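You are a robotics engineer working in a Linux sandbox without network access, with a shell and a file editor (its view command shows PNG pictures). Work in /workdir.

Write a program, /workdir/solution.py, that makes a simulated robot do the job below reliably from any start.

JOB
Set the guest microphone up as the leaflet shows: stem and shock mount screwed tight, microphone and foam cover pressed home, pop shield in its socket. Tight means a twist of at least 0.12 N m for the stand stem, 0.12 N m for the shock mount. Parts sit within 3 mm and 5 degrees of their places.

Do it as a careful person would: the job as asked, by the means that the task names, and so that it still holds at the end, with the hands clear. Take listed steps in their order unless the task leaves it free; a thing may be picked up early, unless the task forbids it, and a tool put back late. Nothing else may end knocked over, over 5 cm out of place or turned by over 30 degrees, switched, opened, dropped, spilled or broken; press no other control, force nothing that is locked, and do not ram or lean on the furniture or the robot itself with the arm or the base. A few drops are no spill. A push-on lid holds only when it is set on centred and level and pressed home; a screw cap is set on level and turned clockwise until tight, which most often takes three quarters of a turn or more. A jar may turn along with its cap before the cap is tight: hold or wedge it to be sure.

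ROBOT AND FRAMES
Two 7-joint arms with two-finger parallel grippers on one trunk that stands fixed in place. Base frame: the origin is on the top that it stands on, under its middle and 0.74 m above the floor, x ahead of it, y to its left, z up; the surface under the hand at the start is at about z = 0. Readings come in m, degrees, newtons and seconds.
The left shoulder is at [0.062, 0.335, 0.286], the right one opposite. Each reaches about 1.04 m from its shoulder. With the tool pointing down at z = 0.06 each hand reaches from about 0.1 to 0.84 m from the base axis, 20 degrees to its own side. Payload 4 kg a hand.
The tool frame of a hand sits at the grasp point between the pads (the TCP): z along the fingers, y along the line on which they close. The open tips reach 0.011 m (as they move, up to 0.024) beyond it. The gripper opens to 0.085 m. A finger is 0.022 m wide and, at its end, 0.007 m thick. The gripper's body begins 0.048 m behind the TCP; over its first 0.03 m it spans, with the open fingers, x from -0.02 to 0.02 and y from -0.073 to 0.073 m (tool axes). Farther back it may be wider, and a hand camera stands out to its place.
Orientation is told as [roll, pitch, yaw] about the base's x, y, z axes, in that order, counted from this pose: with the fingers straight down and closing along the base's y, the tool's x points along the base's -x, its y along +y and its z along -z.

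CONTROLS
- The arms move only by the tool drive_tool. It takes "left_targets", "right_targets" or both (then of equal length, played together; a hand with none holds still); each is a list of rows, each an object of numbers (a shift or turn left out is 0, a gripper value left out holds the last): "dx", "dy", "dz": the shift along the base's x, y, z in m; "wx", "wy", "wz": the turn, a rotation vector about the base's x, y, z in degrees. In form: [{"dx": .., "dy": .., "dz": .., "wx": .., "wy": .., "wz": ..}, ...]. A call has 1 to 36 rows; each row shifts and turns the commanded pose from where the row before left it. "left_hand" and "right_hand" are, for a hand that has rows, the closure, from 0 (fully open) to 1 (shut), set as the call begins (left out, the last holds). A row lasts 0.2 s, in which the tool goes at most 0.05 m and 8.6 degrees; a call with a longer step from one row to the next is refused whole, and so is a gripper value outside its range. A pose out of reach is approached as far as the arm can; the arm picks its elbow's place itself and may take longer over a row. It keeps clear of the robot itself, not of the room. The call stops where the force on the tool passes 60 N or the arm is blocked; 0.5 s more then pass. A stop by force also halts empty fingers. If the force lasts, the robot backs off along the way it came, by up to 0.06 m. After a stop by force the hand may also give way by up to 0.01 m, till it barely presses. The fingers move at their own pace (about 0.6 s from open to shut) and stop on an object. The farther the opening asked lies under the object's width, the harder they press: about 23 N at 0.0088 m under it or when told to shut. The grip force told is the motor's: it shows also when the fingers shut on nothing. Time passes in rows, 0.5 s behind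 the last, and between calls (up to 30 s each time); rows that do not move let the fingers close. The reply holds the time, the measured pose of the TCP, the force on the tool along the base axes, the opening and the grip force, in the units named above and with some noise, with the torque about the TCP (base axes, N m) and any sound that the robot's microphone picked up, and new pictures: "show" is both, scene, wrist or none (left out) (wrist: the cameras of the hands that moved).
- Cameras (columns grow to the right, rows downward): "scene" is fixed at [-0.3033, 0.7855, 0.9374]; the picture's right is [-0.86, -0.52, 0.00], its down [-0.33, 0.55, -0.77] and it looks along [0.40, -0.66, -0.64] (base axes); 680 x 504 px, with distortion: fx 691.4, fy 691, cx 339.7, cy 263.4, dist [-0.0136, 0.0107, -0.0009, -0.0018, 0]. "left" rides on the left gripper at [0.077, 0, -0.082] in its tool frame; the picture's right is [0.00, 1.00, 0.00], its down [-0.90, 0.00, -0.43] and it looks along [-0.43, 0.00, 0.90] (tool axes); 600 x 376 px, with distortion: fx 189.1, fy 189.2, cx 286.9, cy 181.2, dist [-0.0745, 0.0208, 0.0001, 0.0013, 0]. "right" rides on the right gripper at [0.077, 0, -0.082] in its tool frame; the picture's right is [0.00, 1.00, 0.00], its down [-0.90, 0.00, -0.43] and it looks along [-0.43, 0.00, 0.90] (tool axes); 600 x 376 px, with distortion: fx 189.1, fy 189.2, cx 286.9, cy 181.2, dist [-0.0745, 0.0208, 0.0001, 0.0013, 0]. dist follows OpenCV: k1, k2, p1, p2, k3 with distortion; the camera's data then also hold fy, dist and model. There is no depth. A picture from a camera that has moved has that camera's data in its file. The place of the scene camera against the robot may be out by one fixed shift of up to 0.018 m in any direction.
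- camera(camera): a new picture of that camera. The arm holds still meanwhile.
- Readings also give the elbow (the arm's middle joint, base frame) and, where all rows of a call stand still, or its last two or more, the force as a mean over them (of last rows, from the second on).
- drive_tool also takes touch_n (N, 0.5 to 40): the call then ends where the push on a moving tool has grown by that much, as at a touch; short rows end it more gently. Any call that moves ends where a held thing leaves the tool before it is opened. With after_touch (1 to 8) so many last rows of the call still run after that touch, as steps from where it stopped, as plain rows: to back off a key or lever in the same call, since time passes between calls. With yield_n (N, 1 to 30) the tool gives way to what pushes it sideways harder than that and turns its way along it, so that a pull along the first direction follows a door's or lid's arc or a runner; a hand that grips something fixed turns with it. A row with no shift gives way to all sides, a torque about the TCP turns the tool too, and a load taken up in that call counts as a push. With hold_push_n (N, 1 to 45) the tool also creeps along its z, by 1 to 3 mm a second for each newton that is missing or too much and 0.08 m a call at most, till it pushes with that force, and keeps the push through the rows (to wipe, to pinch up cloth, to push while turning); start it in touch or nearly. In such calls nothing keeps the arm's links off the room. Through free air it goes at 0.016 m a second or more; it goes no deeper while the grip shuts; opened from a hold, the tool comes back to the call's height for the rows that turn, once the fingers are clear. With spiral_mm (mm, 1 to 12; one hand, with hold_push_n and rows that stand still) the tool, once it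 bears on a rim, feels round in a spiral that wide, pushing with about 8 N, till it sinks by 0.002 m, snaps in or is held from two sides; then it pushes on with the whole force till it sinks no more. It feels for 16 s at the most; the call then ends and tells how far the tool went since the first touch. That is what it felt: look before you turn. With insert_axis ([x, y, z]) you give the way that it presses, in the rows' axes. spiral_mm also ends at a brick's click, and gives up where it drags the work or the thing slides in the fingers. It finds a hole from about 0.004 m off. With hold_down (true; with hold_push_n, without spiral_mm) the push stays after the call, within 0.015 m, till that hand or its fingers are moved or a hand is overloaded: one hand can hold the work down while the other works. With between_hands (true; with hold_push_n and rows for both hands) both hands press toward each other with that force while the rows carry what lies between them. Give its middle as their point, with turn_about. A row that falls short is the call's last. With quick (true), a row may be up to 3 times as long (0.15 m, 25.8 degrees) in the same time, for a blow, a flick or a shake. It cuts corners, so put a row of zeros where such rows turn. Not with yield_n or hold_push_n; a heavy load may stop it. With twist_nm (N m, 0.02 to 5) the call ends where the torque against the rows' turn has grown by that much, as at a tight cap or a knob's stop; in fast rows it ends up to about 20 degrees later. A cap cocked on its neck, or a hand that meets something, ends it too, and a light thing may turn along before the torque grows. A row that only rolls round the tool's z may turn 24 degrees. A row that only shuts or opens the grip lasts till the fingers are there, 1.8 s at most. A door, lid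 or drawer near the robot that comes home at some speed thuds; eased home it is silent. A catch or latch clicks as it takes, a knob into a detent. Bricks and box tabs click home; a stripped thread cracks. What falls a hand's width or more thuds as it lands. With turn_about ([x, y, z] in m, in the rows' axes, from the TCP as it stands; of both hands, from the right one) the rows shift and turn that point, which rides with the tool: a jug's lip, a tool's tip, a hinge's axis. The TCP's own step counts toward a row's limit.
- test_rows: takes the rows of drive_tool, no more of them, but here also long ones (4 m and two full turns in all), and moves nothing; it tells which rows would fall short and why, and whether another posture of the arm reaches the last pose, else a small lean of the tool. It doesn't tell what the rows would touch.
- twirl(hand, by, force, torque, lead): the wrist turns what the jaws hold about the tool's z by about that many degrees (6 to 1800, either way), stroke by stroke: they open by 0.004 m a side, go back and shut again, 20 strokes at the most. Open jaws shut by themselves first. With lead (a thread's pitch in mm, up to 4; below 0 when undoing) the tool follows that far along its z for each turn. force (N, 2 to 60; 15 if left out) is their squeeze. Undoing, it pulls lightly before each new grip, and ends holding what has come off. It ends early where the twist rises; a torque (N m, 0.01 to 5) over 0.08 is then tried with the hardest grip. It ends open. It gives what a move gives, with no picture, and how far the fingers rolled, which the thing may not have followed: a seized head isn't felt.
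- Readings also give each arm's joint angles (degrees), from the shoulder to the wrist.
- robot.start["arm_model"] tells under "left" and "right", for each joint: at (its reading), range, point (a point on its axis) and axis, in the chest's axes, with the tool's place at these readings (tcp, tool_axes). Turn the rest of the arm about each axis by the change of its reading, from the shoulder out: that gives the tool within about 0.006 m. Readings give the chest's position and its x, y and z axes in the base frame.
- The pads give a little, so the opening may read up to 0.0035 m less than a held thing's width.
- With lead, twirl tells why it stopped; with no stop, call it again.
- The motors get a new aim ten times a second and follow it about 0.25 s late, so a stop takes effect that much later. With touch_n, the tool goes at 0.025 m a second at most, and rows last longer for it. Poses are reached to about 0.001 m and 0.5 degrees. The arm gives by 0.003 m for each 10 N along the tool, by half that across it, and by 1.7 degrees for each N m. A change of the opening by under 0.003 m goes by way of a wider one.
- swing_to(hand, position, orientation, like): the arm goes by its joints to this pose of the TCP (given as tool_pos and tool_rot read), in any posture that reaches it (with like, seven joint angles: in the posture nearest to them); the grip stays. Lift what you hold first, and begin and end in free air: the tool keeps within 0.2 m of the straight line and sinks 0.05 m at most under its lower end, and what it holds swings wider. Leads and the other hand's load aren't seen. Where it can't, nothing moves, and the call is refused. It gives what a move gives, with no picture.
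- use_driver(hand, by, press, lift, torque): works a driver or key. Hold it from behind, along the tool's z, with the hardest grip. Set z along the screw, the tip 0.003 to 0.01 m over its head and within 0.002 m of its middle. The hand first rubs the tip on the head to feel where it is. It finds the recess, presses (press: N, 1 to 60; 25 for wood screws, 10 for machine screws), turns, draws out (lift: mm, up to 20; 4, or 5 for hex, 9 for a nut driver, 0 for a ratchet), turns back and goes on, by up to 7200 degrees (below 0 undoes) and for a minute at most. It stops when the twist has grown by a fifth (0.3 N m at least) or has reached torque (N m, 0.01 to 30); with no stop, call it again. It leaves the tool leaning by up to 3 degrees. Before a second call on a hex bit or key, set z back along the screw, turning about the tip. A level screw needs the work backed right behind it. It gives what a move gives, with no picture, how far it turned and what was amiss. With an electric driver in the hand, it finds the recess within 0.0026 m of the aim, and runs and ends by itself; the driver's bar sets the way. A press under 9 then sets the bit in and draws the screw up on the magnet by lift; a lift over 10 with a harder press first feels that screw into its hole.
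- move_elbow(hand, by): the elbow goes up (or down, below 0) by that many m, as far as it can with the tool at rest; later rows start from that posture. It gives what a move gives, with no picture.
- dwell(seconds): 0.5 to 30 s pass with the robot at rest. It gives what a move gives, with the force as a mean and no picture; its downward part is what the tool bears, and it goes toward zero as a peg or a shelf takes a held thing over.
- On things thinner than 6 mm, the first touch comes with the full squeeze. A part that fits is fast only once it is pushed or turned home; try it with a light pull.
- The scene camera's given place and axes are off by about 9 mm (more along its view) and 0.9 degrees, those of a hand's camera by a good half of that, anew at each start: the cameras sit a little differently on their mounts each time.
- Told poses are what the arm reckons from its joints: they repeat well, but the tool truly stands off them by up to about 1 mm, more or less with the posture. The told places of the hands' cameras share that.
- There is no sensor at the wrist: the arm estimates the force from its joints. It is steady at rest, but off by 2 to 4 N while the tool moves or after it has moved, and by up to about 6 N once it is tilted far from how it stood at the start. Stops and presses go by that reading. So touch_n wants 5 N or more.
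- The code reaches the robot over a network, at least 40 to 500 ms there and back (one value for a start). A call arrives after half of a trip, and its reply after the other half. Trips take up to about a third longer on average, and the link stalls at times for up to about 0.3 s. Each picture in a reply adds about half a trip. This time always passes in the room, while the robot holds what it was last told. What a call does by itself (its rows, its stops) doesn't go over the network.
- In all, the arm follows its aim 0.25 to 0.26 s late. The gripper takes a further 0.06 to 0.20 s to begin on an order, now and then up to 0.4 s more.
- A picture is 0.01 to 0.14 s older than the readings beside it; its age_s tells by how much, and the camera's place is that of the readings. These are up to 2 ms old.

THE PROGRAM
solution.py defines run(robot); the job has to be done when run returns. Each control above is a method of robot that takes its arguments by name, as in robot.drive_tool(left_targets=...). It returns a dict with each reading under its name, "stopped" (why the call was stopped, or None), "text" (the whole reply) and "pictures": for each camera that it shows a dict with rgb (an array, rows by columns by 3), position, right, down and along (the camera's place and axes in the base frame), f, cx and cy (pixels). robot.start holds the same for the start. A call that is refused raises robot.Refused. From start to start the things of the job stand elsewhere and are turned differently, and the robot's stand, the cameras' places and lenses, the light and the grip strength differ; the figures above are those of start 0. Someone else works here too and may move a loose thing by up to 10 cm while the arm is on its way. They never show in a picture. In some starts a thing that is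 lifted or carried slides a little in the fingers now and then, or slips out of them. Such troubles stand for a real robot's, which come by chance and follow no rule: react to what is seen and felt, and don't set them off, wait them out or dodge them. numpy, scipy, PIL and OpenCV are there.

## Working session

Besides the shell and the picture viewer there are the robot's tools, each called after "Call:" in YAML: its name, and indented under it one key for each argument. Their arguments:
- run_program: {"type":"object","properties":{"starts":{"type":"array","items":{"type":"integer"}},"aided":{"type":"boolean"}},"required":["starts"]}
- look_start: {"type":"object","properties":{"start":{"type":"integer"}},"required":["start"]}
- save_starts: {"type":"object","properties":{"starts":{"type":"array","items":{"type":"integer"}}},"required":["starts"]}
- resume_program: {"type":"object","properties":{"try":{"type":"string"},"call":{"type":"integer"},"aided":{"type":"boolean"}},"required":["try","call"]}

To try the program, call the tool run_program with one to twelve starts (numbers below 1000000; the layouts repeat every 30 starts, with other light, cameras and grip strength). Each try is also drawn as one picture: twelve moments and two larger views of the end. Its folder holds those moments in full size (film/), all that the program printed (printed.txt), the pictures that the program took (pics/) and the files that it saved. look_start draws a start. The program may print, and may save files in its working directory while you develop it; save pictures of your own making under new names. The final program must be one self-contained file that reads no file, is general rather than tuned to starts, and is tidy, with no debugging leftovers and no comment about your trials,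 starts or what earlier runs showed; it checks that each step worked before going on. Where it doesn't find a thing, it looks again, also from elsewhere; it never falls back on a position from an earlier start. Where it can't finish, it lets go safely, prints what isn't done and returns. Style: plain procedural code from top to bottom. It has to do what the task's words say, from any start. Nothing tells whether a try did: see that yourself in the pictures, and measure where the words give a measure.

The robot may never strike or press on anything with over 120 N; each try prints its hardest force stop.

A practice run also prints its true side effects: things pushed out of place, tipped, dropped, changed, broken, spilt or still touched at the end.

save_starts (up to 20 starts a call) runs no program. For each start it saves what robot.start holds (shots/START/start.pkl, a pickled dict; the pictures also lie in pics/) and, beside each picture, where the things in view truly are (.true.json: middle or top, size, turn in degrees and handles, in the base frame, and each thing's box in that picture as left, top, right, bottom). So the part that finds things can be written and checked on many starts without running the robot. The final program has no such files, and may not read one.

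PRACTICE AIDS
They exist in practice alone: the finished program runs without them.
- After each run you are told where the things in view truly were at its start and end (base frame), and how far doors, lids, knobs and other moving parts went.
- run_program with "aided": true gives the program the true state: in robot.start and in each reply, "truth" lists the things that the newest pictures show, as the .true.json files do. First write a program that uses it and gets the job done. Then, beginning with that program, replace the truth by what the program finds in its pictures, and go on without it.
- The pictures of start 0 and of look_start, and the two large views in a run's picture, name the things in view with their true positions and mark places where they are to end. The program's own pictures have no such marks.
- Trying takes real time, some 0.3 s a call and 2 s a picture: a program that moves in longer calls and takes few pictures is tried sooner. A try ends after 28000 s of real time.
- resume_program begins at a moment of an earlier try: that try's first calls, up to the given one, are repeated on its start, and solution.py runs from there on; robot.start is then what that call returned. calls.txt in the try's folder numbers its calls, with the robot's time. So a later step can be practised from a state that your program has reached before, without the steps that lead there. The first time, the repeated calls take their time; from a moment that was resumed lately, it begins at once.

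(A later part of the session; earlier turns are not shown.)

Call:
run_program:
  starts: [84,85,86,87,88,89,90,91,92,93]

```text
start 84: the program ran to its end; ended at 998 s after 330 calls; force stops 0; side effects: none; picture: runs/036_start84/film.png
truly, at the start (base frame, m): stand foot middle [0.241, -0.195, 0.019], turned 15.0 degrees; pop shield middle [0.267, -0.576, 0.128], turned -60.0 degrees; stand stem middle [0.154, 0.053, 0.036], turned -159.0 degrees; shock mount middle [0.155, 0.165, 0.024], turned 88.0 degrees; guest microphone middle [0.213, -0.527, 0.07], turned -6.0 degrees; foam cover middle [0.278, -0.334, 0.027], turned -111.0 degrees; microphone leaflet middle [0.504, -0.095, 0.133], turned -89.0 degrees; parts block middle [0.242, -0.532, 0.019], turned -60.0 degrees; peg board middle [0.245, 0.09, 0.011], turned -90.0 degrees
truly, at the end (base frame, m): stand foot middle [0.238, -0.199, 0.019], turned 16.0 degrees; pop shield middle [0.295, -0.182, 0.127], turned 16.0 degrees; stand stem middle [0.235, -0.2, 0.062], turned -142.0 degrees; shock mount middle [0.235, -0.2, 0.11], turned 155.0 degrees; guest microphone middle [0.235, -0.2, 0.164], turned -55.0 degrees; foam cover middle [0.235, -0.199, 0.209], turned -112.0 degrees

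start 85: the program ran to its end; ended at 906 s after 328 calls; force stops 0; side effects: none; picture: runs/036_start85/film.png
truly, at the start (base frame, m): stand foot middle [0.224, -0.04, 0.019], turned -6.0 degrees; pop shield middle [0.279, -0.351, 0.128], turned -124.0 degrees; stand stem middle [0.343, 0.333, 0.036], turned 146.0 degrees; shock mount middle [0.304, 0.166, 0.024], turned 135.0 degrees; guest microphone middle [0.371, -0.341, 0.058], turned 0.0 degrees; foam cover middle [0.257, -0.163, 0.027], turned -106.0 degrees; microphone leaflet middle [0.57, -0.119, 0.133], turned -90.0 degrees; parts block middle [0.306, -0.309, 0.019], turned -124.0 degrees; peg board middle [0.245, 0.229, 0.011], turned -89.0 degrees
truly, at the end (base frame, m): stand foot middle [0.225, -0.038, 0.019], turned -11.0 degrees; pop shield middle [0.283, -0.05, 0.127], turned -11.0 degrees; stand stem middle [0.222, -0.038, 0.062], turned -134.0 degrees; shock mount middle [0.222, -0.038, 0.11], turned 84.0 degrees; guest microphone middle [0.222, -0.038, 0.164], turned 88.0 degrees; foam cover middle [0.222, -0.038, 0.209], turned -107.0 degrees; parts block middle [0.306, -0.309, 0.019], turned -124.0 degrees

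start 86: the program ran to its end; ended at 1744 s after 611 calls; force stops 0; side effects: none; picture: runs/036_start86/film.png
truly, at the start (base frame, m): stand foot middle [0.374, -0.099, 0.019], turned -172.0 degrees; pop shield middle [0.27, -0.602, 0.128], turned -75.0 degrees; stand stem middle [0.137, 0.025, 0.012], turned -51.0 degrees; shock mount middle [0.068, 0.197, 0.027], turned 37.0 degrees; guest microphone middle [0.365, -0.219, 0.058], turned -95.0 degrees; foam cover middle [0.181, -0.343, 0.027], turned 95.0 degrees; microphone leaflet middle [0.601, -0.257, 0.133], turned -95.0 degrees; peg board middle [0.178, 0.097, 0.011], turned -52.0 degrees; parts block middle [0.257, -0.554, 0.019], turned -75.0 degrees
truly, at the end (base frame, m): stand foot middle [0.373, -0.099, 0.019], turned -178.0 degrees; pop shield middle [0.313, -0.102, 0.127], turned -178.0 degrees; stand stem middle [0.375, -0.099, 0.062], turned -165.0 degrees; shock mount middle [0.375, -0.099, 0.11], turned 55.0 degrees; guest microphone middle [0.375, -0.099, 0.164], turned -83.0 degrees; foam cover middle [0.375, -0.099, 0.209], turned -7.0 degrees

start 87: the program ran to its end; ended at 1025 s after 390 calls; force stops 0; side effects: none; picture: runs/036_start87/film.png
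truly, at the start (base frame, m): stand foot middle [0.223, 0.037, 0.019], turned -110.0 degrees; pop shield middle [0.353, -0.231, 0.128], turned -85.0 degrees; stand stem middle [0.304, 0.199, 0.036], turned -77.0 degrees; shock mount middle [0.154, 0.39, 0.024], turned -107.0 degrees; guest microphone middle [0.163, -0.133, 0.058], turned 134.0 degrees; foam cover middle [0.086, -0.235, 0.027], turned -14.0 degrees; microphone leaflet middle [0.542, 0.042, 0.133], turned -90.0 degrees; parts block middle [0.349, -0.182, 0.019], turned -85.0 degrees; peg board middle [0.247, 0.386, 0.011], turned -52.0 degrees
truly, at the end (base frame, m): stand foot middle [0.223, 0.038, 0.019], turned -110.0 degrees; pop shield middle [0.203, -0.018, 0.127], turned -109.0 degrees; stand stem middle [0.224, 0.041, 0.062], turned -106.0 degrees; shock mount middle [0.224, 0.041, 0.11], turned -17.0 degrees; guest microphone middle [0.224, 0.041, 0.164], turned 144.0 degrees; foam cover middle [0.224, 0.041, 0.209], turned -114.0 degrees; peg board middle [0.247, 0.386, 0.011], turned -52.0 degrees

start 88: the program ran to its end; ended at 987 s after 335 calls; force stops 0; side effects: none; picture: runs/036_start88/film.png
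truly, at the start (base frame, m): stand foot middle [0.337, 0.187, 0.019], turned 90.0 degrees; pop shield middle [0.277, -0.24, 0.128], turned -63.0 degrees; stand stem middle [0.188, 0.256, 0.036], turned 20.0 degrees; shock mount middle [0.241, 0.477, 0.024], turned 25.0 degrees; guest microphone middle [0.268, -0.166, 0.07], turned -116.0 degrees; foam cover middle [0.22, -0.025, 0.027], turned -97.0 degrees; microphone leaflet middle [0.566, 0.102, 0.133], turned -92.0 degrees; peg board middle [0.334, 0.429, 0.011], turned -69.0 degrees; parts block middle [0.254, -0.195, 0.019], turned -63.0 degrees
truly, at the end (base frame, m): stand foot middle [0.337, 0.188, 0.019], turned 86.0 degrees; pop shield middle [0.342, 0.247, 0.127], turned 86.0 degrees; stand stem middle [0.337, 0.186, 0.062], turned 107.0 degrees; shock mount middle [0.337, 0.186, 0.11], turned -30.0 degrees; guest microphone middle [0.337, 0.186, 0.164], turned 74.0 degrees; foam cover middle [0.337, 0.186, 0.209], turned -48.0 degrees

start 89: the program ran to its end; ended at 965 s after 342 calls; force stops 0; side effects: none; picture: runs/036_start89/film.png
truly, at the start (base frame, m): stand foot middle [0.268, -0.002, 0.019], turned -79.0 degrees; pop shield middle [0.281, -0.459, 0.128], turned -54.0 degrees; stand stem middle [0.298, 0.151, 0.036], turned -101.0 degrees; shock mount middle [0.109, 0.079, 0.024], turned 115.0 degrees; guest microphone middle [0.161, -0.253, 0.058], turned 116.0 degrees; foam cover middle [0.331, -0.141, 0.027], turned -143.0 degrees; microphone leaflet middle [0.536, -0.049, 0.133], turned -94.0 degrees; parts block middle [0.251, -0.419, 0.019], turned -54.0 degrees; peg board middle [0.195, 0.24, 0.011], turned -90.0 degrees
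truly, at the end (base frame, m): stand foot middle [0.333, 0.014, 0.019], turned -78.0 degrees; pop shield middle [0.346, -0.044, 0.127], turned -78.0 degrees; stand stem middle [0.333, 0.016, 0.062], turned -118.0 degrees; shock mount middle [0.333, 0.016, 0.11], turned 148.0 degrees; guest microphone middle [0.333, 0.016, 0.164], turned 32.0 degrees; foam cover middle [0.333, 0.016, 0.209], turned -130.0 degrees; parts block middle [0.25, -0.418, 0.019], turned -54.0 degrees

start 90: the program ran to its end; ended at 945 s after 331 calls; force stops 0; side effects: none; picture: runs/036_start90/film.png
truly, at the start (base frame, m): stand foot middle [0.327, -0.141, 0.019], turned 57.0 degrees; pop shield middle [0.314, -0.43, 0.128], turned -93.0 degrees; stand stem middle [0.224, 0.343, 0.036], turned 118.0 degrees; shock mount middle [0.329, 0.303, 0.024], turned 122.0 degrees; foam cover middle [0.199, -0.363, 0.027], turned -90.0 degrees; microphone leaflet middle [0.555, 0.009, 0.133], turned -89.0 degrees; parts block middle [0.316, -0.38, 0.019], turned -93.0 degrees; peg board middle [0.187, 0.246, 0.011], turned -92.0 degrees
truly, at the end (base frame, m): stand foot middle [0.327, -0.141, 0.019], turned 52.0 degrees; pop shield middle [0.363, -0.094, 0.127], turned 53.0 degrees; stand stem middle [0.325, -0.143, 0.062], turned 82.0 degrees; shock mount middle [0.325, -0.143, 0.11], turned 13.0 degrees; guest microphone middle [0.325, -0.143, 0.164], turned -137.0 degrees; foam cover middle [0.325, -0.143, 0.209], turned -47.0 degrees; parts block middle [0.317, -0.38, 0.019], turned -92.0 degrees

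start 91: the program ran to its end; ended at 1073 s after 420 calls; force stops 0; side effects: none; picture: runs/036_start91/film.png
truly, at the start (base frame, m): stand foot middle [0.295, -0.279, 0.019], turned -173.0 degrees; pop shield middle [0.099, -0.544, 0.128], turned -82.0 degrees; stand stem middle [0.088, 0.16, 0.036], turned -109.0 degrees; shock mount middle [0.186, -0.021, 0.024], turned 146.0 degrees; guest microphone middle [0.154, -0.27, 0.058], turned -174.0 degrees; foam cover middle [0.357, -0.487, 0.027], turned -172.0 degrees; microphone leaflet middle [0.542, -0.189, 0.133], turned -85.0 degrees
truly, at the end (base frame, m): stand foot middle [0.294, -0.279, 0.019], turned -178.0 degrees; pop shield middle [0.235, -0.282, 0.127], turned -178.0 degrees; stand stem middle [0.297, -0.279, 0.062], turned -99.0 degrees; shock mount middle [0.297, -0.279, 0.11], turned 40.0 degrees; guest microphone middle [0.297, -0.279, 0.164], turned -179.0 degrees; foam cover middle [0.297, -0.279, 0.209], turned -114.0 degrees

start 92: the program ran to its end; ended at 1117 s after 419 calls; force stops 0; side effects: none; picture: runs/036_start92/film.png
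truly, at the start (base frame, m): stand foot middle [0.285, -0.18, 0.019], turned -71.0 degrees; pop shield middle [0.321, -0.438, 0.128], turned -81.0 degrees; stand stem middle [0.252, 0.001, 0.048], turned -20.0 degrees; shock mount middle [0.356, 0.163, 0.024], turned 140.0 degrees; guest microphone middle [0.337, -0.529, 0.058], turned 18.0 degrees; foam cover middle [0.355, -0.032, 0.027], turned 4.0 degrees; microphone leaflet middle [0.539, -0.101, 0.133], turned -86.0 degrees; parts block middle [0.313, -0.388, 0.019], turned -81.0 degrees
truly, at the end (base frame, m): stand foot middle [0.286, -0.179, 0.019], turned -77.0 degrees; pop shield middle [0.299, -0.238, 0.127], turned 103.0 degrees; stand stem middle [0.285, -0.177, 0.062], turned -46.0 degrees; shock mount middle [0.285, -0.177, 0.11], turned 153.0 degrees; guest microphone middle [0.285, -0.177, 0.164], turned 82.0 degrees; foam cover middle [0.285, -0.177, 0.209], turned 7.0 degrees; parts block middle [0.313, -0.391, 0.019], turned -80.0 degrees

start 93: the program ran to its end; ended at 883 s after 325 calls; force stops 0; side effects: none; picture: runs/036_start93/film.png
truly, at the start (base frame, m): stand foot middle [0.28, -0.031, 0.019], turned -61.0 degrees; pop shield middle [0.21, -0.423, 0.128], turned -95.0 degrees; stand stem middle [0.191, 0.128, 0.036], turned -149.0 degrees; shock mount middle [0.24, 0.209, 0.024], turned -66.0 degrees; guest microphone middle [0.117, -0.239, 0.058], turned -7.0 degrees; foam cover middle [0.124, -0.109, 0.027], turned -92.0 degrees; microphone leaflet middle [0.53, -0.033, 0.133], turned -83.0 degrees; peg board middle [0.305, 0.179, 0.011], turned -120.0 degrees; parts block middle [0.214, -0.373, 0.019], turned -95.0 degrees
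truly, at the end (base frame, m): stand foot middle [0.279, -0.03, 0.019], turned -71.0 degrees; pop shield middle [0.298, -0.086, 0.127], turned -71.0 degrees; stand stem middle [0.278, -0.028, 0.062], turned -79.0 degrees; shock mount middle [0.278, -0.028, 0.11], turned -157.0 degrees; guest microphone middle [0.278, -0.028, 0.164], turned -77.0 degrees; foam cover middle [0.278, -0.028, 0.209], turned -83.0 degrees; parts block middle [0.214, -0.373, 0.019], turned -95.0 degrees
```

```bash
cd /workdir; cmp solution.py /tmp/solution_036.py && echo same; for d in runs/036_*; do echo "$d: $(wc -c < $d/printed.txt) $(cat $d/printed.txt)"; done; ls runs/036_start86
```

```text
same
runs/036_start84: 0 
runs/036_start85: 0 
runs/036_start86: 0 
runs/036_start87: 0 
runs/036_start88: 0 
runs/036_start89: 0 
runs/036_start90: 0 
runs/036_start91: 0 
runs/036_start92: 0 
runs/036_start93: 0 
calls.txt
film
film.png
pics
printed.txt
solution.py
```

View /workdir/runs/036_start92/film.png

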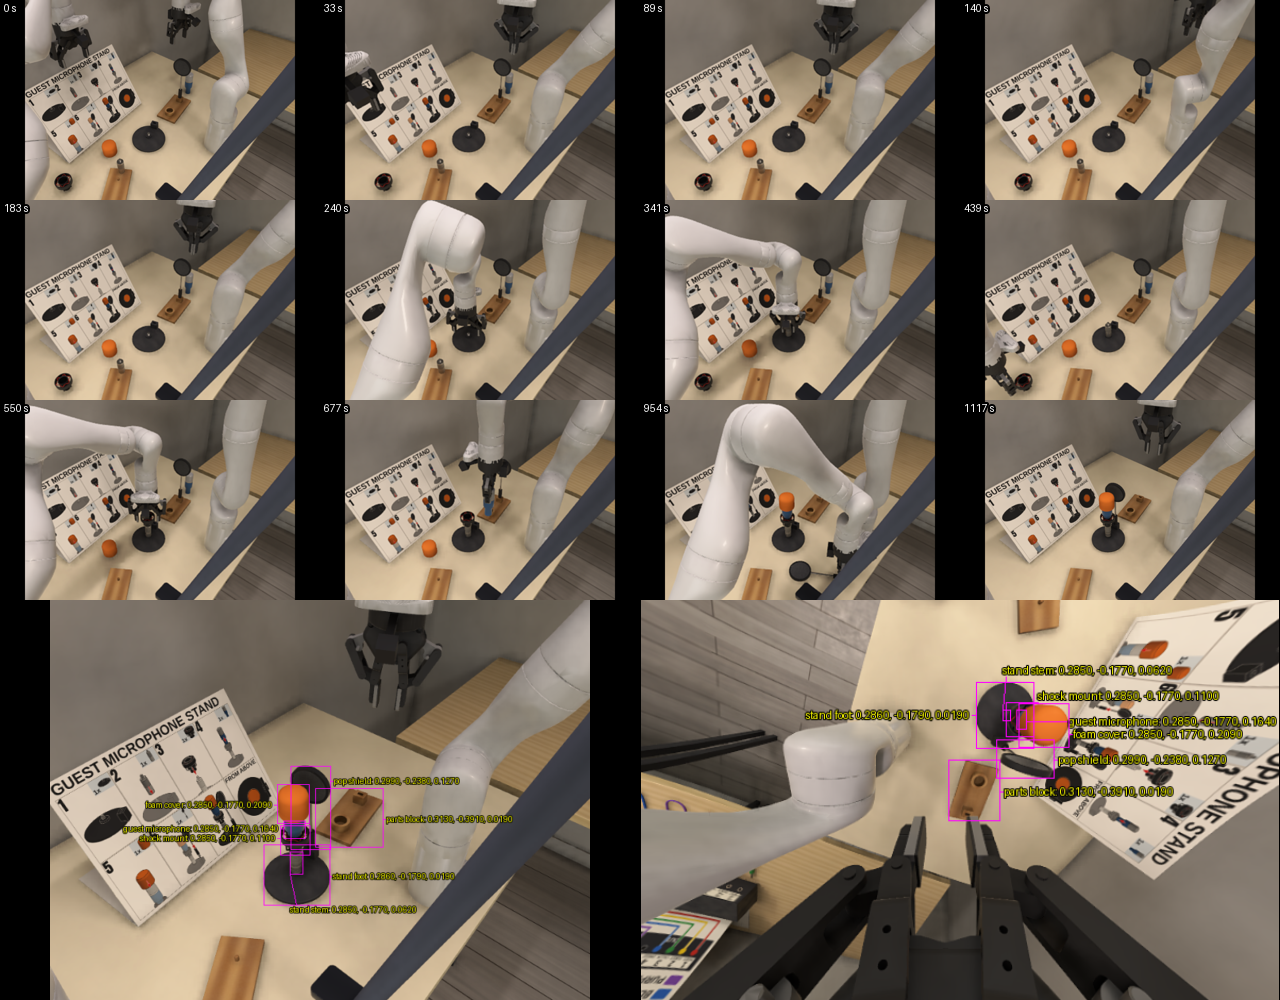

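View /workdir/runs/036_start86/film.png

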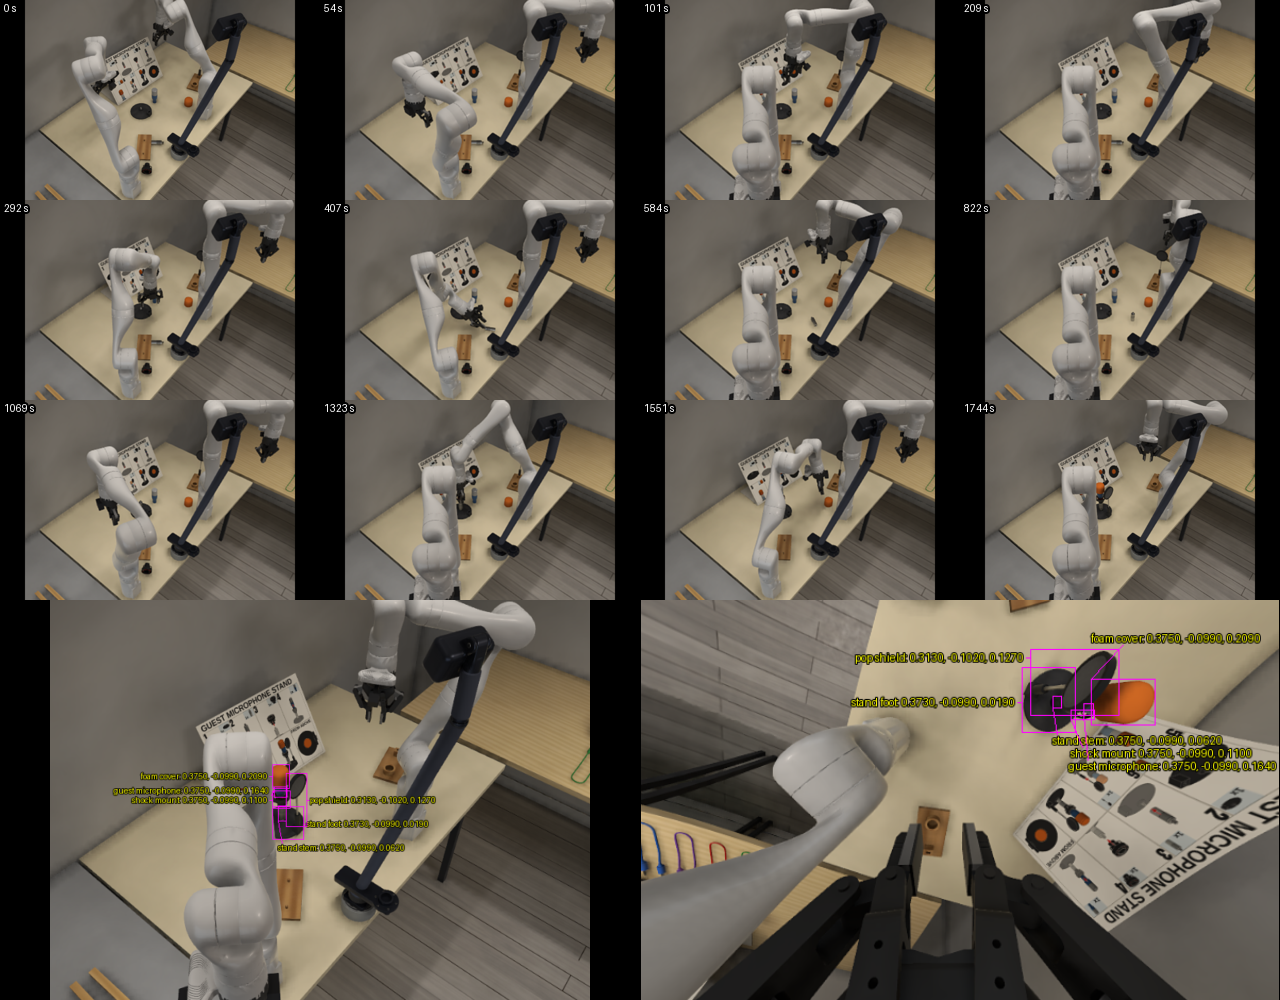

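```bash
cd /workdir && cat dev/q2.py; for s in 92 86; do echo == $s; python dev/q2.py runs/036_start$s | cut -c1-110 | tail -n +14; done
```

```text
from rp import *
d=sys.argv[1]
for f in pics(d): print(f.split('/')[-1][:-4],toolof(f)[0].round(2).tolist(),end=' | ')
== 92
== 86
```

```bash
cd /workdir && for s in 84 85 87 88 89 90 91 93; do echo "== $s $(ls runs/036_start$s/pics/*.png | wc -l) pics, $(grep -c twirl runs/036_start$s/calls.txt) twirls"; done; for s in 87 91; do echo == $s; python dev/q2.py runs/036_start$s | cut -c1-110 | tail -n +14; done; cat dev/mont.py
```

```text
== 84 44 pics, 20 twirls
== 85 44 pics, 20 twirls
== 87 44 pics, 20 twirls
== 88 45 pics, 20 twirls
== 89 44 pics, 20 twirls
== 90 44 pics, 20 twirls
== 91 57 pics, 20 twirls
== 93 44 pics, 21 twirls
== 87
== 91
import sys,cv2,numpy as np
# usage: mont.py out cols scale files...
out,cols,sc=sys.argv[1],int(sys.argv[2]),float(sys.argv[3])
ims=[]
for f in sys.argv[4:]:
    crop=None
    if '@' in f: f,c=f.split('@'); crop=list(map(int,c.split(',')))
    i=cv2.imread(f)
    if crop: i=i[crop[1]:crop[3],crop[0]:crop[2]]
    i=cv2.resize(i,None,fx=sc,fy=sc,interpolation=cv2.INTER_CUBIC)
    cv2.putText(i,f.split('/')[-1][:-4],(3,14),0,0.5,(0,255,255),1)
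    ims.append(i)
H=max(i.shape[0] for i in ims);W=max(i.shape[1] for i in ims)
rows=(len(ims)+cols-1)//cols
M=np.zeros((rows*H,cols*W,3),np.uint8)
for k,i in enumerate(ims): M[k//cols*H:k//cols*H+i.shape[0],k%cols*W:k%cols*W+i.shape[1]]=i
cv2.imwrite(out,M)
```

```bash
cd /workdir && for s in 92 86 91; do echo; echo == $s; python dev/q2.py runs/036_start$s | tr '|' '\n' | tail -n +15 | tr '\n' '|' | sed 's/, /,/g'; done
```

```text
== 92

== 86

== 91
```

```bash
cd /workdir && cat dev/rp.py | head -30; cd dev; for s in 92 86 91; do echo; echo == $s; python q2.py 036_start$s | sed 's/, /,/g'; done
```

```text
# replay of pictures of a final-build try
import sys,json,glob,pickle,copy; sys.path.insert(0,'/workdir/dev'); import data,numpy as np,cv2
from types import SimpleNamespace as NS
from scipy.spatial.transform import Rotation
G={}; data.src(G); g=NS(**G)
np.set_printoptions(precision=4,suppress=True,linewidth=200)
CAM=np.column_stack([[0,1,0],[-0.9015,0,-0.4328],[-0.4328,0,0.9015]])
def mkjob(layout):
    S=copy.deepcopy(pickle.load(open('/workdir/dev/stocks.pkl','rb'))[layout])
    now={}
    for h in g.SIDE: setpose(now,h,g.park_poses(h)[-1],0)
    job=G['new_job'](NS(start=now)); job.table=S['table']; job.wood=S['wood']; job.leaflet=S['leaflet']; job.wall=S['wall']; job.things=dict(S['world']); G['map_boards'](job)
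    return job
def setpose(now,h,p,o):
    a=g.posture(h,p); now[h+'_tool_pos']=p[:3].tolist(); now[h+'_tool_rot']=Rotation.from_matrix(g.tool_axes(p)@g.FINGERS_DOWN).as_euler('xyz',degrees=True).tolist()
    now[h+'_opening']=o; now[h+'_elbow']=(a.elbow if a else g.shoulder(h)+0.42*g.UP).tolist(); now[h+'_joint angles']=a.joints if a else [0]*7
def toolof(f):
    j=json.load(open(f[:-4]+'.json')); A=np.column_stack([j['right'],j['down'],j['along']]); T=Rotation.from_matrix(A@CAM.T).as_matrix()
    return g.pose_of(np.array(j['position'])-T@g.CAMERA_PLACE,T),j,A
def view(job,f,opening=0.085):
    hand=f.split('_')[-1][:-4]; p,j,A=toolof(f); setpose(job.now,hand,p,opening); job.aim[hand]=p; job.busy=hand
    lens=NS(focal=np.array([j['f'],j['fy']]),dist=np.array(j['dist'],float),middle=np.array([j['cx'],j['cy']]))
    v=NS(hand=hand,rgb=cv2.imread(f)[...,::-1].copy(),lens=lens,tool=p,told_place=np.array(j['position']),told_axes=A,robot=np.vstack([g.fixed_balls(),g.arm_balls(job,'left'),g.arm_balls(job,'right')]))
    return g.develop(job,v)
def pics(d,hand=''): return [f for f in sorted(glob.glob(f'/workdir/runs/{d}/pics/*{hand}.png')) if 'scene' not in f and '/000_' not in f]

== 92
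020_left [0.25,0.08,0.38,-0.03,0.24,-0.01] | 024_left [0.24,0.3,0.38,90.0,0.2,0.03] | 029_left [0.18,0.54,0.38,-179.9,0.13,0.11] | 046_right [0.25,-0.08,0.38,-0.3,0.08,0.17] | 050_right [0.24,-0.3,0.38,-90.09,0.46,-0.07] | 055_right [0.18,-0.54,0.38,-179.98,0.2,0.1] | 059_right [0.23,-0.18,0.17,-179.98,0.26,0.19] | 063_right [0.31,-0.14,0.08,60.01,0.24,0.18] | 070_right [0.31,-0.23,0.08,-59.87,0.5,-0.05] | 073_right [0.28,-0.23,0.08,-89.89,0.3,0.01] | 089_left [0.26,-0.22,0.17,-120.3,0.16,-0.23] | 095_left [0.33,-0.18,0.08,-0.29,0.16,0.06] | 100_left [0.27,-0.16,0.08,119.78,0.2,0.15] | 104_left [0.24,-0.15,0.08,149.88,0.1,-0.17] | 107_left [0.21,0.02,0.11,149.83,0.16,-0.05] | 112_left [0.25,-0.0,0.12,134.88,0.18,0.07] | 119_left [0.25,-0.11,0.11,113.74,0.34,0.1] | 123_left [0.28,-0.18,0.1,113.76,0.19,0.08] | 134_left [0.28,-0.18,0.07,113.75,0.16,-0.03] | 140_left [0.28,-0.18,0.15,109.26,0.06,-0.04] | 181_left [0.36,0.21,0.09,90.1,0.25,0.23] | 186_left [0.35,0.16,0.08,90.11,0.26,0.22] | 193_left [0.26,-0.11,0.16,109.49,0.15,0.28] | 196_left [0.28,-0.18,0.16,109.5,0.18,0.3] | 204_left [0.28,-0.18,0.13,109.03,0.36,-0.12] | 210_left [0.28,-0.18,0.18,109.05,0.34,-0.13] | 261_right [0.29,-0.56,0.16,-150.26,0.32,0.06] | 266_right [0.33,-0.53,0.15,149.95,0.03,0.3] | 273_right [0.22,-0.22,0.26,-151.23,0.12,-0.08] | 277_right [0.28,-0.18,0.25,-147.3,-0.39,0.06] | 290_right [0.28,-0.18,0.26,-147.4,-0.72,-0.2] | 293_right [0.31,-0.06,0.1,-149.84,-0.12,-0.16] | 297_right [0.35,-0.04,0.09,-149.83,-0.13,-0.16] | 305_right [0.22,-0.22,0.28,-146.67,-0.48,-0.5] | 308_right [0.28,-0.18,0.28,-146.69,-0.47,-0.49] | 319_right [0.28,-0.18,0.27,-147.19,4.6,0.18] | 322_right [0.27,-0.47,0.29,-150.05,0.32,-0.3] | 326_right [0.32,-0.44,0.28,-170.77,0.36,-0.03] | 334_right [0.27,-0.44,0.27,-179.69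,0.25,-0.12] | 339_right [0.32,-0.44,0.28,-170.92,0.0,0.05] | 349_right [0.22,-0.3,0.27,180.0,0.16,0.15] | 353_right [0.28,-0.31,0.1,30.08,0.24,-0.12] | 371_left [0.24,-0.34,0.05,103.66,0.28,0.02] | 376_left [0.24,-0.34,0.07,104.16,0.34,-0.01] | 380_left [0.08,-0.13,0.07,30.02,-0.3,-0.07] | 387_left [0.08,-0.07,0.1,89.81,0.14,0.09] | 393_left [0.03,-0.16,0.06,29.49,1.86,0.4] | 401_left [0.28,0.16,0.18,-90.01,-29.83,-0.2] | 430_right [0.22,-0.26,0.27,-166.99,0.34,-0.2] | 433_right [0.3,-0.24,0.27,-166.95,1.08,-0.16] | 465_right [0.3,-0.24,0.28,-167.1,0.93,-0.03] | 
== 86
019_left [0.25,0.08,0.38,0.04,0.2,0.04] | 024_left [0.24,0.3,0.38,90.14,0.16,-0.03] | 029_left [0.18,0.54,0.38,179.83,0.06,0.19] | 047_right [0.25,-0.08,0.38,0.28,0.48,0.34] | 051_right [0.24,-0.3,0.38,-89.77,0.25,-0.02] | 056_right [0.18,-0.54,0.38,-179.93,0.37,0.01] | 060_right [0.32,-0.1,0.17,-179.91,0.38,0.05] | 064_right [0.4,-0.05,0.08,60.15,0.09,0.32] | 072_right [0.42,-0.12,0.08,-30.09,0.32,0.12] | 076_right [0.38,-0.15,0.08,-90.03,0.42,0.11] | 090_left [0.33,-0.12,0.17,-150.23,0.29,-0.16] | 094_left [0.33,-0.12,0.28,-150.21,0.27,-0.19] | 100_left [0.38,-0.04,0.08,89.68,0.44,0.04] | 105_left [0.42,-0.12,0.08,-30.09,0.49,0.02] | 112_left [0.38,-0.15,0.08,-90.19,0.34,-0.13] | 119_left [0.19,0.01,0.06,-29.97,0.47,-0.17] | 127_left [0.13,0.02,0.06,-141.61,0.04,0.64] | 137_left [0.11,0.07,0.12,120.14,0.2,0.08] | 141_left [0.13,0.02,0.06,-142.52,0.02,-0.01] | 147_left [0.13,0.02,0.07,-142.52,0.01,-0.06] | 153_left [0.16,-0.08,0.06,30.21,-0.53,0.02] | 160_left [0.19,-0.06,0.11,30.18,-0.09,-0.01] | 166_left [0.18,-0.07,0.06,32.05,45.29,-0.14] | 171_left [0.15,-0.09,0.07,29.55,45.29,-0.13] | 177_left [0.26,-0.12,0.12,29.98,0.39,-0.05] | 183_left [0.18,-0.12,0.29,150.35,0.12,0.12] | 186_left [0.04,-0.13,0.11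,120.2,0.2,0.08] | 191_left [0.09,-0.21,0.06,-148.75,-14.6,-0.27] | 202_left [0.14,-0.13,0.12,60.35,0.2,0.15] | 205_left [0.13,-0.12,0.11,60.35,0.19,0.14] | 211_left [0.08,-0.2,0.06,-151.27,-14.72,-0.09] | 216_left [0.07,-0.21,0.07,-148.54,-14.72,-0.2] | 225_left [0.25,0.08,0.38,-23.92,0.31,0.15] | 228_left [0.24,0.3,0.38,55.74,0.56,-0.11] | 231_left [0.18,0.54,0.38,-148.56,0.44,0.08] | 244_right [0.25,-0.08,0.38,-33.17,0.17,0.23] | 248_right [0.24,-0.3,0.38,-127.16,0.31,0.08] | 252_right [0.18,-0.54,0.38,157.53,0.17,-0.08] | 268_left [0.15,-0.18,0.06,-120.49,0.25,-0.17] | 275_left [0.2,-0.18,0.06,-31.82,45.24,-0.17] | 281_left [0.17,-0.16,0.07,-31.87,45.26,-0.16] | 287_left [0.18,-0.16,0.08,-120.32,-44.8,0.27] | 297_left [0.25,0.08,0.38,-34.72,0.5,0.09] | 301_left [0.24,0.3,0.38,127.92,0.2,0.04] | 305_left [0.18,0.54,0.38,139.97,0.24,0.1] | 318_right [0.25,-0.08,0.38,-29.65,0.32,0.0] | 321_right [0.24,-0.3,0.38,-121.36,0.23,0.06] | 325_right [0.18,-0.54,0.38,163.54,0.22,-0.14] | 330_right [0.15,-0.12,0.12,120.29,0.29,0.17] | 345_left [0.18,-0.17,0.11,-164.76,0.33,-0.08] | 353_left [0.32,-0.05,0.11,143.06,0.61,-0.03] | 357_left [0.38,-0.1,0.11,143.06,0.61,-0.02] | 367_left [0.38,-0.1,0.08,143.07,0.62,-0.02] | 373_left [0.38,-0.1,0.15,137.98,0.08,-0.1] | 421_right [0.09,0.16,0.09,120.02,-0.0,0.01] | 425_right [0.02,0.12,0.26,-119.82,0.23,-0.06] | 428_right [0.09,0.16,0.09,120.38,0.14,0.21] | 432_right [0.02,0.12,0.26,-119.73,0.25,-0.01] | 435_right [0.09,0.16,0.09,120.24,0.18,-0.14] | 439_right [0.02,0.12,0.26,-119.76,0.25,-0.12] | 442_right [0.09,0.16,0.1,120.51,0.33,0.19] | 446_right [0.07,0.2,0.08,126.66,-14.89,0.04] | 452_right [0.06,0.21,0.07,126.67,-14.87,0.05] | 456_right [0.29,0.19,0.06,-149.65,-14.52,-0.3] | 463_right [0.25,0.17,0.09,-149.48,0.11,-0.29] | 467_right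 [0.25,0.18,0.06,-148.89,45.25,0.18] | 476_right [0.25,0.18,0.09,-149.89,0.31,0.02] | 482_right [0.25,0.16,0.07,-142.79,39.23,0.0] | 490_right [0.32,-0.14,0.17,-142.16,-14.65,0.01] | 494_right [0.38,-0.1,0.16,-142.7,-14.12,-0.01] | 500_right [0.38,-0.1,0.13,-142.19,-14.15,0.17] | 507_right [0.38,-0.1,0.18,-142.66,0.05,-0.22] | 549_right [0.32,-0.24,0.16,-149.94,0.38,-0.21] | 553_right [0.37,-0.22,0.15,-149.94,0.39,-0.2] | 561_right [0.32,-0.14,0.26,-142.46,0.33,-0.04] | 564_right [0.38,-0.1,0.25,-137.86,0.22,-0.04] | 573_right [0.38,-0.1,0.26,-137.31,-0.19,0.04] | 576_right [0.23,-0.43,0.14,-60.27,0.04,0.39] | 591_left [0.19,-0.33,0.09,-135.4,-14.6,-0.4] | 599_left [0.33,-0.04,0.28,126.66,-14.38,-0.05] | 602_left [0.37,-0.1,0.28,126.63,-14.04,0.0] | 611_left [0.38,-0.11,0.27,127.44,-14.36,0.02] | 625_right [0.24,-0.55,0.29,119.95,0.08,0.18] | 629_right [0.27,-0.6,0.28,-165.38,0.15,-0.17] | 637_right [0.31,-0.02,0.27,92.19,0.12,0.04] | 640_right [0.31,-0.1,0.27,92.17,0.39,0.11] | 647_right [0.31,-0.03,0.28,92.17,0.39,0.08] | 650_right [0.31,-0.1,0.28,92.16,0.4,0.1] | 665_right [0.31,-0.1,0.29,92.15,0.16,0.0] | 
== 91
019_left [0.25,0.08,0.38,0.12,0.02,-0.13] | 023_left [0.24,0.3,0.38,89.67,0.45,0.06] | 028_left [0.18,0.54,0.38,179.95,0.49,0.28] | 045_right [0.25,-0.08,0.38,-0.21,0.27,0.06] | 049_right [0.24,-0.3,0.38,-89.87,0.2,0.18] | 054_right [0.18,-0.54,0.38,179.89,0.39,0.19] | 058_right [0.24,-0.28,0.17,179.87,0.44,0.2] | 063_right [0.32,-0.24,0.08,60.12,0.31,0.12] | 070_right [0.32,-0.32,0.08,-59.85,0.24,0.2] | 073_right [0.3,-0.33,0.08,-89.59,0.4,0.18] | 090_left [0.25,-0.31,0.17,-150.08,-0.18,-0.19] | 096_left [0.3,-0.23,0.08,90.43,-0.13,-0.45] | 101_left [0.34,-0.3,0.08,-29.83,-0.17,-0.27] | 107_left [0.3,-0.33,0.08,-89.55,-0.26,-0.31] | 124_right [0.04,0.16,0.12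,179.89,0.07,0.14] | 128_right [0.09,0.16,0.11,179.89,0.08,0.15] | 136_right [0.3,-0.28,0.11,-173.47,0.35,0.04] | 139_right [0.3,-0.28,0.11,-173.47,0.33,0.01] | 145_right [0.3,-0.28,0.08,-172.96,-0.49,-0.06] | 152_right [0.3,-0.28,0.15,-172.88,0.32,0.16] | 192_right [0.13,-0.02,0.09,179.57,0.1,-0.03] | 197_right [0.18,-0.02,0.08,-135.11,0.15,0.13] | 205_right [0.24,-0.29,0.16,-168.43,0.12,0.1] | 206_right [0.24,-0.29,0.16,-168.44,0.13,0.1] | 212_right [0.22,-0.16,0.09,149.87,0.48,0.17] | 215_right [0.2,-0.12,0.1,149.85,0.47,0.19] | 222_right [0.22,-0.09,0.07,-62.93,-44.59,0.4] | 227_right [0.24,-0.13,0.07,-62.93,-44.6,0.38] | 232_right [0.26,-0.09,0.08,-20.6,45.61,0.3] | 240_right [0.28,-0.13,0.09,-60.04,0.33,0.22] | 244_right [0.26,-0.09,0.08,-75.08,0.23,0.22] | 252_right [0.24,-0.3,0.17,-158.57,0.35,0.34] | 255_right [0.3,-0.28,0.16,-158.57,0.35,0.35] | 262_right [0.3,-0.28,0.13,-158.46,-0.19,0.19] | 268_right [0.3,-0.28,0.18,-163.36,0.27,-0.06] | 308_right [0.15,-0.17,0.16,89.68,0.16,-0.15] | 324_left [0.17,-0.26,0.15,-150.29,-14.72,-0.1] | 331_left [0.23,-0.31,0.26,-153.76,-14.55,0.02] | 334_left [0.3,-0.28,0.25,-153.88,-14.79,-0.04] | 344_left [0.31,-0.27,0.26,-156.19,-15.08,0.12] | 358_right [0.31,-0.46,0.1,149.72,0.32,0.1] | 362_right [0.36,-0.49,0.08,149.71,0.31,0.1] | 369_right [0.22,-0.3,0.28,-166.35,0.63,0.04] | 372_right [0.29,-0.28,0.28,-168.29,0.49,-0.08] | 379_right [0.22,-0.3,0.28,-162.78,0.1,0.09] | 382_right [0.29,-0.28,0.27,-158.55,0.63,0.01] | 396_right [0.29,-0.28,0.27,-159.51,1.33,-0.2] | 400_right [0.05,-0.57,0.29,-150.09,1.04,0.17] | 405_right [0.1,-0.54,0.28,-172.13,0.78,0.19] | 415_right [0.23,-0.2,0.27,91.05,1.26,-0.11] | 418_right [0.23,-0.28,0.27,92.19,1.27,0.02] | 426_right [0.23,-0.21,0.28,92.16,0.8,-0.09] | 429_right [0.23,-0.28,0.28,92.15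,0.8,-0.1] | 462_right [0.24,-0.28,0.28,92.05,0.99,0.14] | 
```

```bash
cd /workdir && P=runs/036_start92/pics; python dev/mont.py /tmp/m92.png 4 0.62 $(for k in 326 334 339 349 353 371 376 380 387 393 401 430; do ls $P/${k}_*.png; done); P=runs/036_start86/pics; python dev/mont.py /tmp/m86.png 4 0.62 $(for k in 127 137 141 147 153 160 166 171 177 186 191 202 211 216 268 275 281 287 330 345 446 452 467 476; do ls $P/${k}_*.png; done); P=runs/036_start91/pics; python dev/mont.py /tmp/m91.png 4 0.62 $(for k in 197 205 206 212 222 227 232 240 369 372 379 382; do ls $P/${k}_*.png; done); sed -n '325,352p' runs/036_start92/calls.txt | tr '\n' ';'
```

```text
325 908.2 s drive_tool;326 908.9 s drive_tool;327 909.9 s drive_tool;328 911.4 s drive_tool;329 912.6 s drive_tool;330 914.3 s drive_tool;331 915.1 s drive_tool;332 916.8 s test_rows;333 924.5 s drive_tool;334 925.8 s move_elbow;335 926.6 s drive_tool;336 929.7 s drive_tool;337 932.0 s drive_tool;338 933.2 s drive_tool;339 934.2 s drive_tool;340 934.2 s test_rows;341 939.0 s drive_tool;342 939.8 s drive_tool;343 949.4 s drive_tool;344 949.5 s test_rows;345 953.8 s drive_tool;346 955.0 s move_elbow;347 955.8 s drive_tool;348 956.9 s drive_tool;349 958.9 s drive_tool;350 960.2 s drive_tool;351 962.0 s drive_tool;352 962.3 s test_rows;
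```

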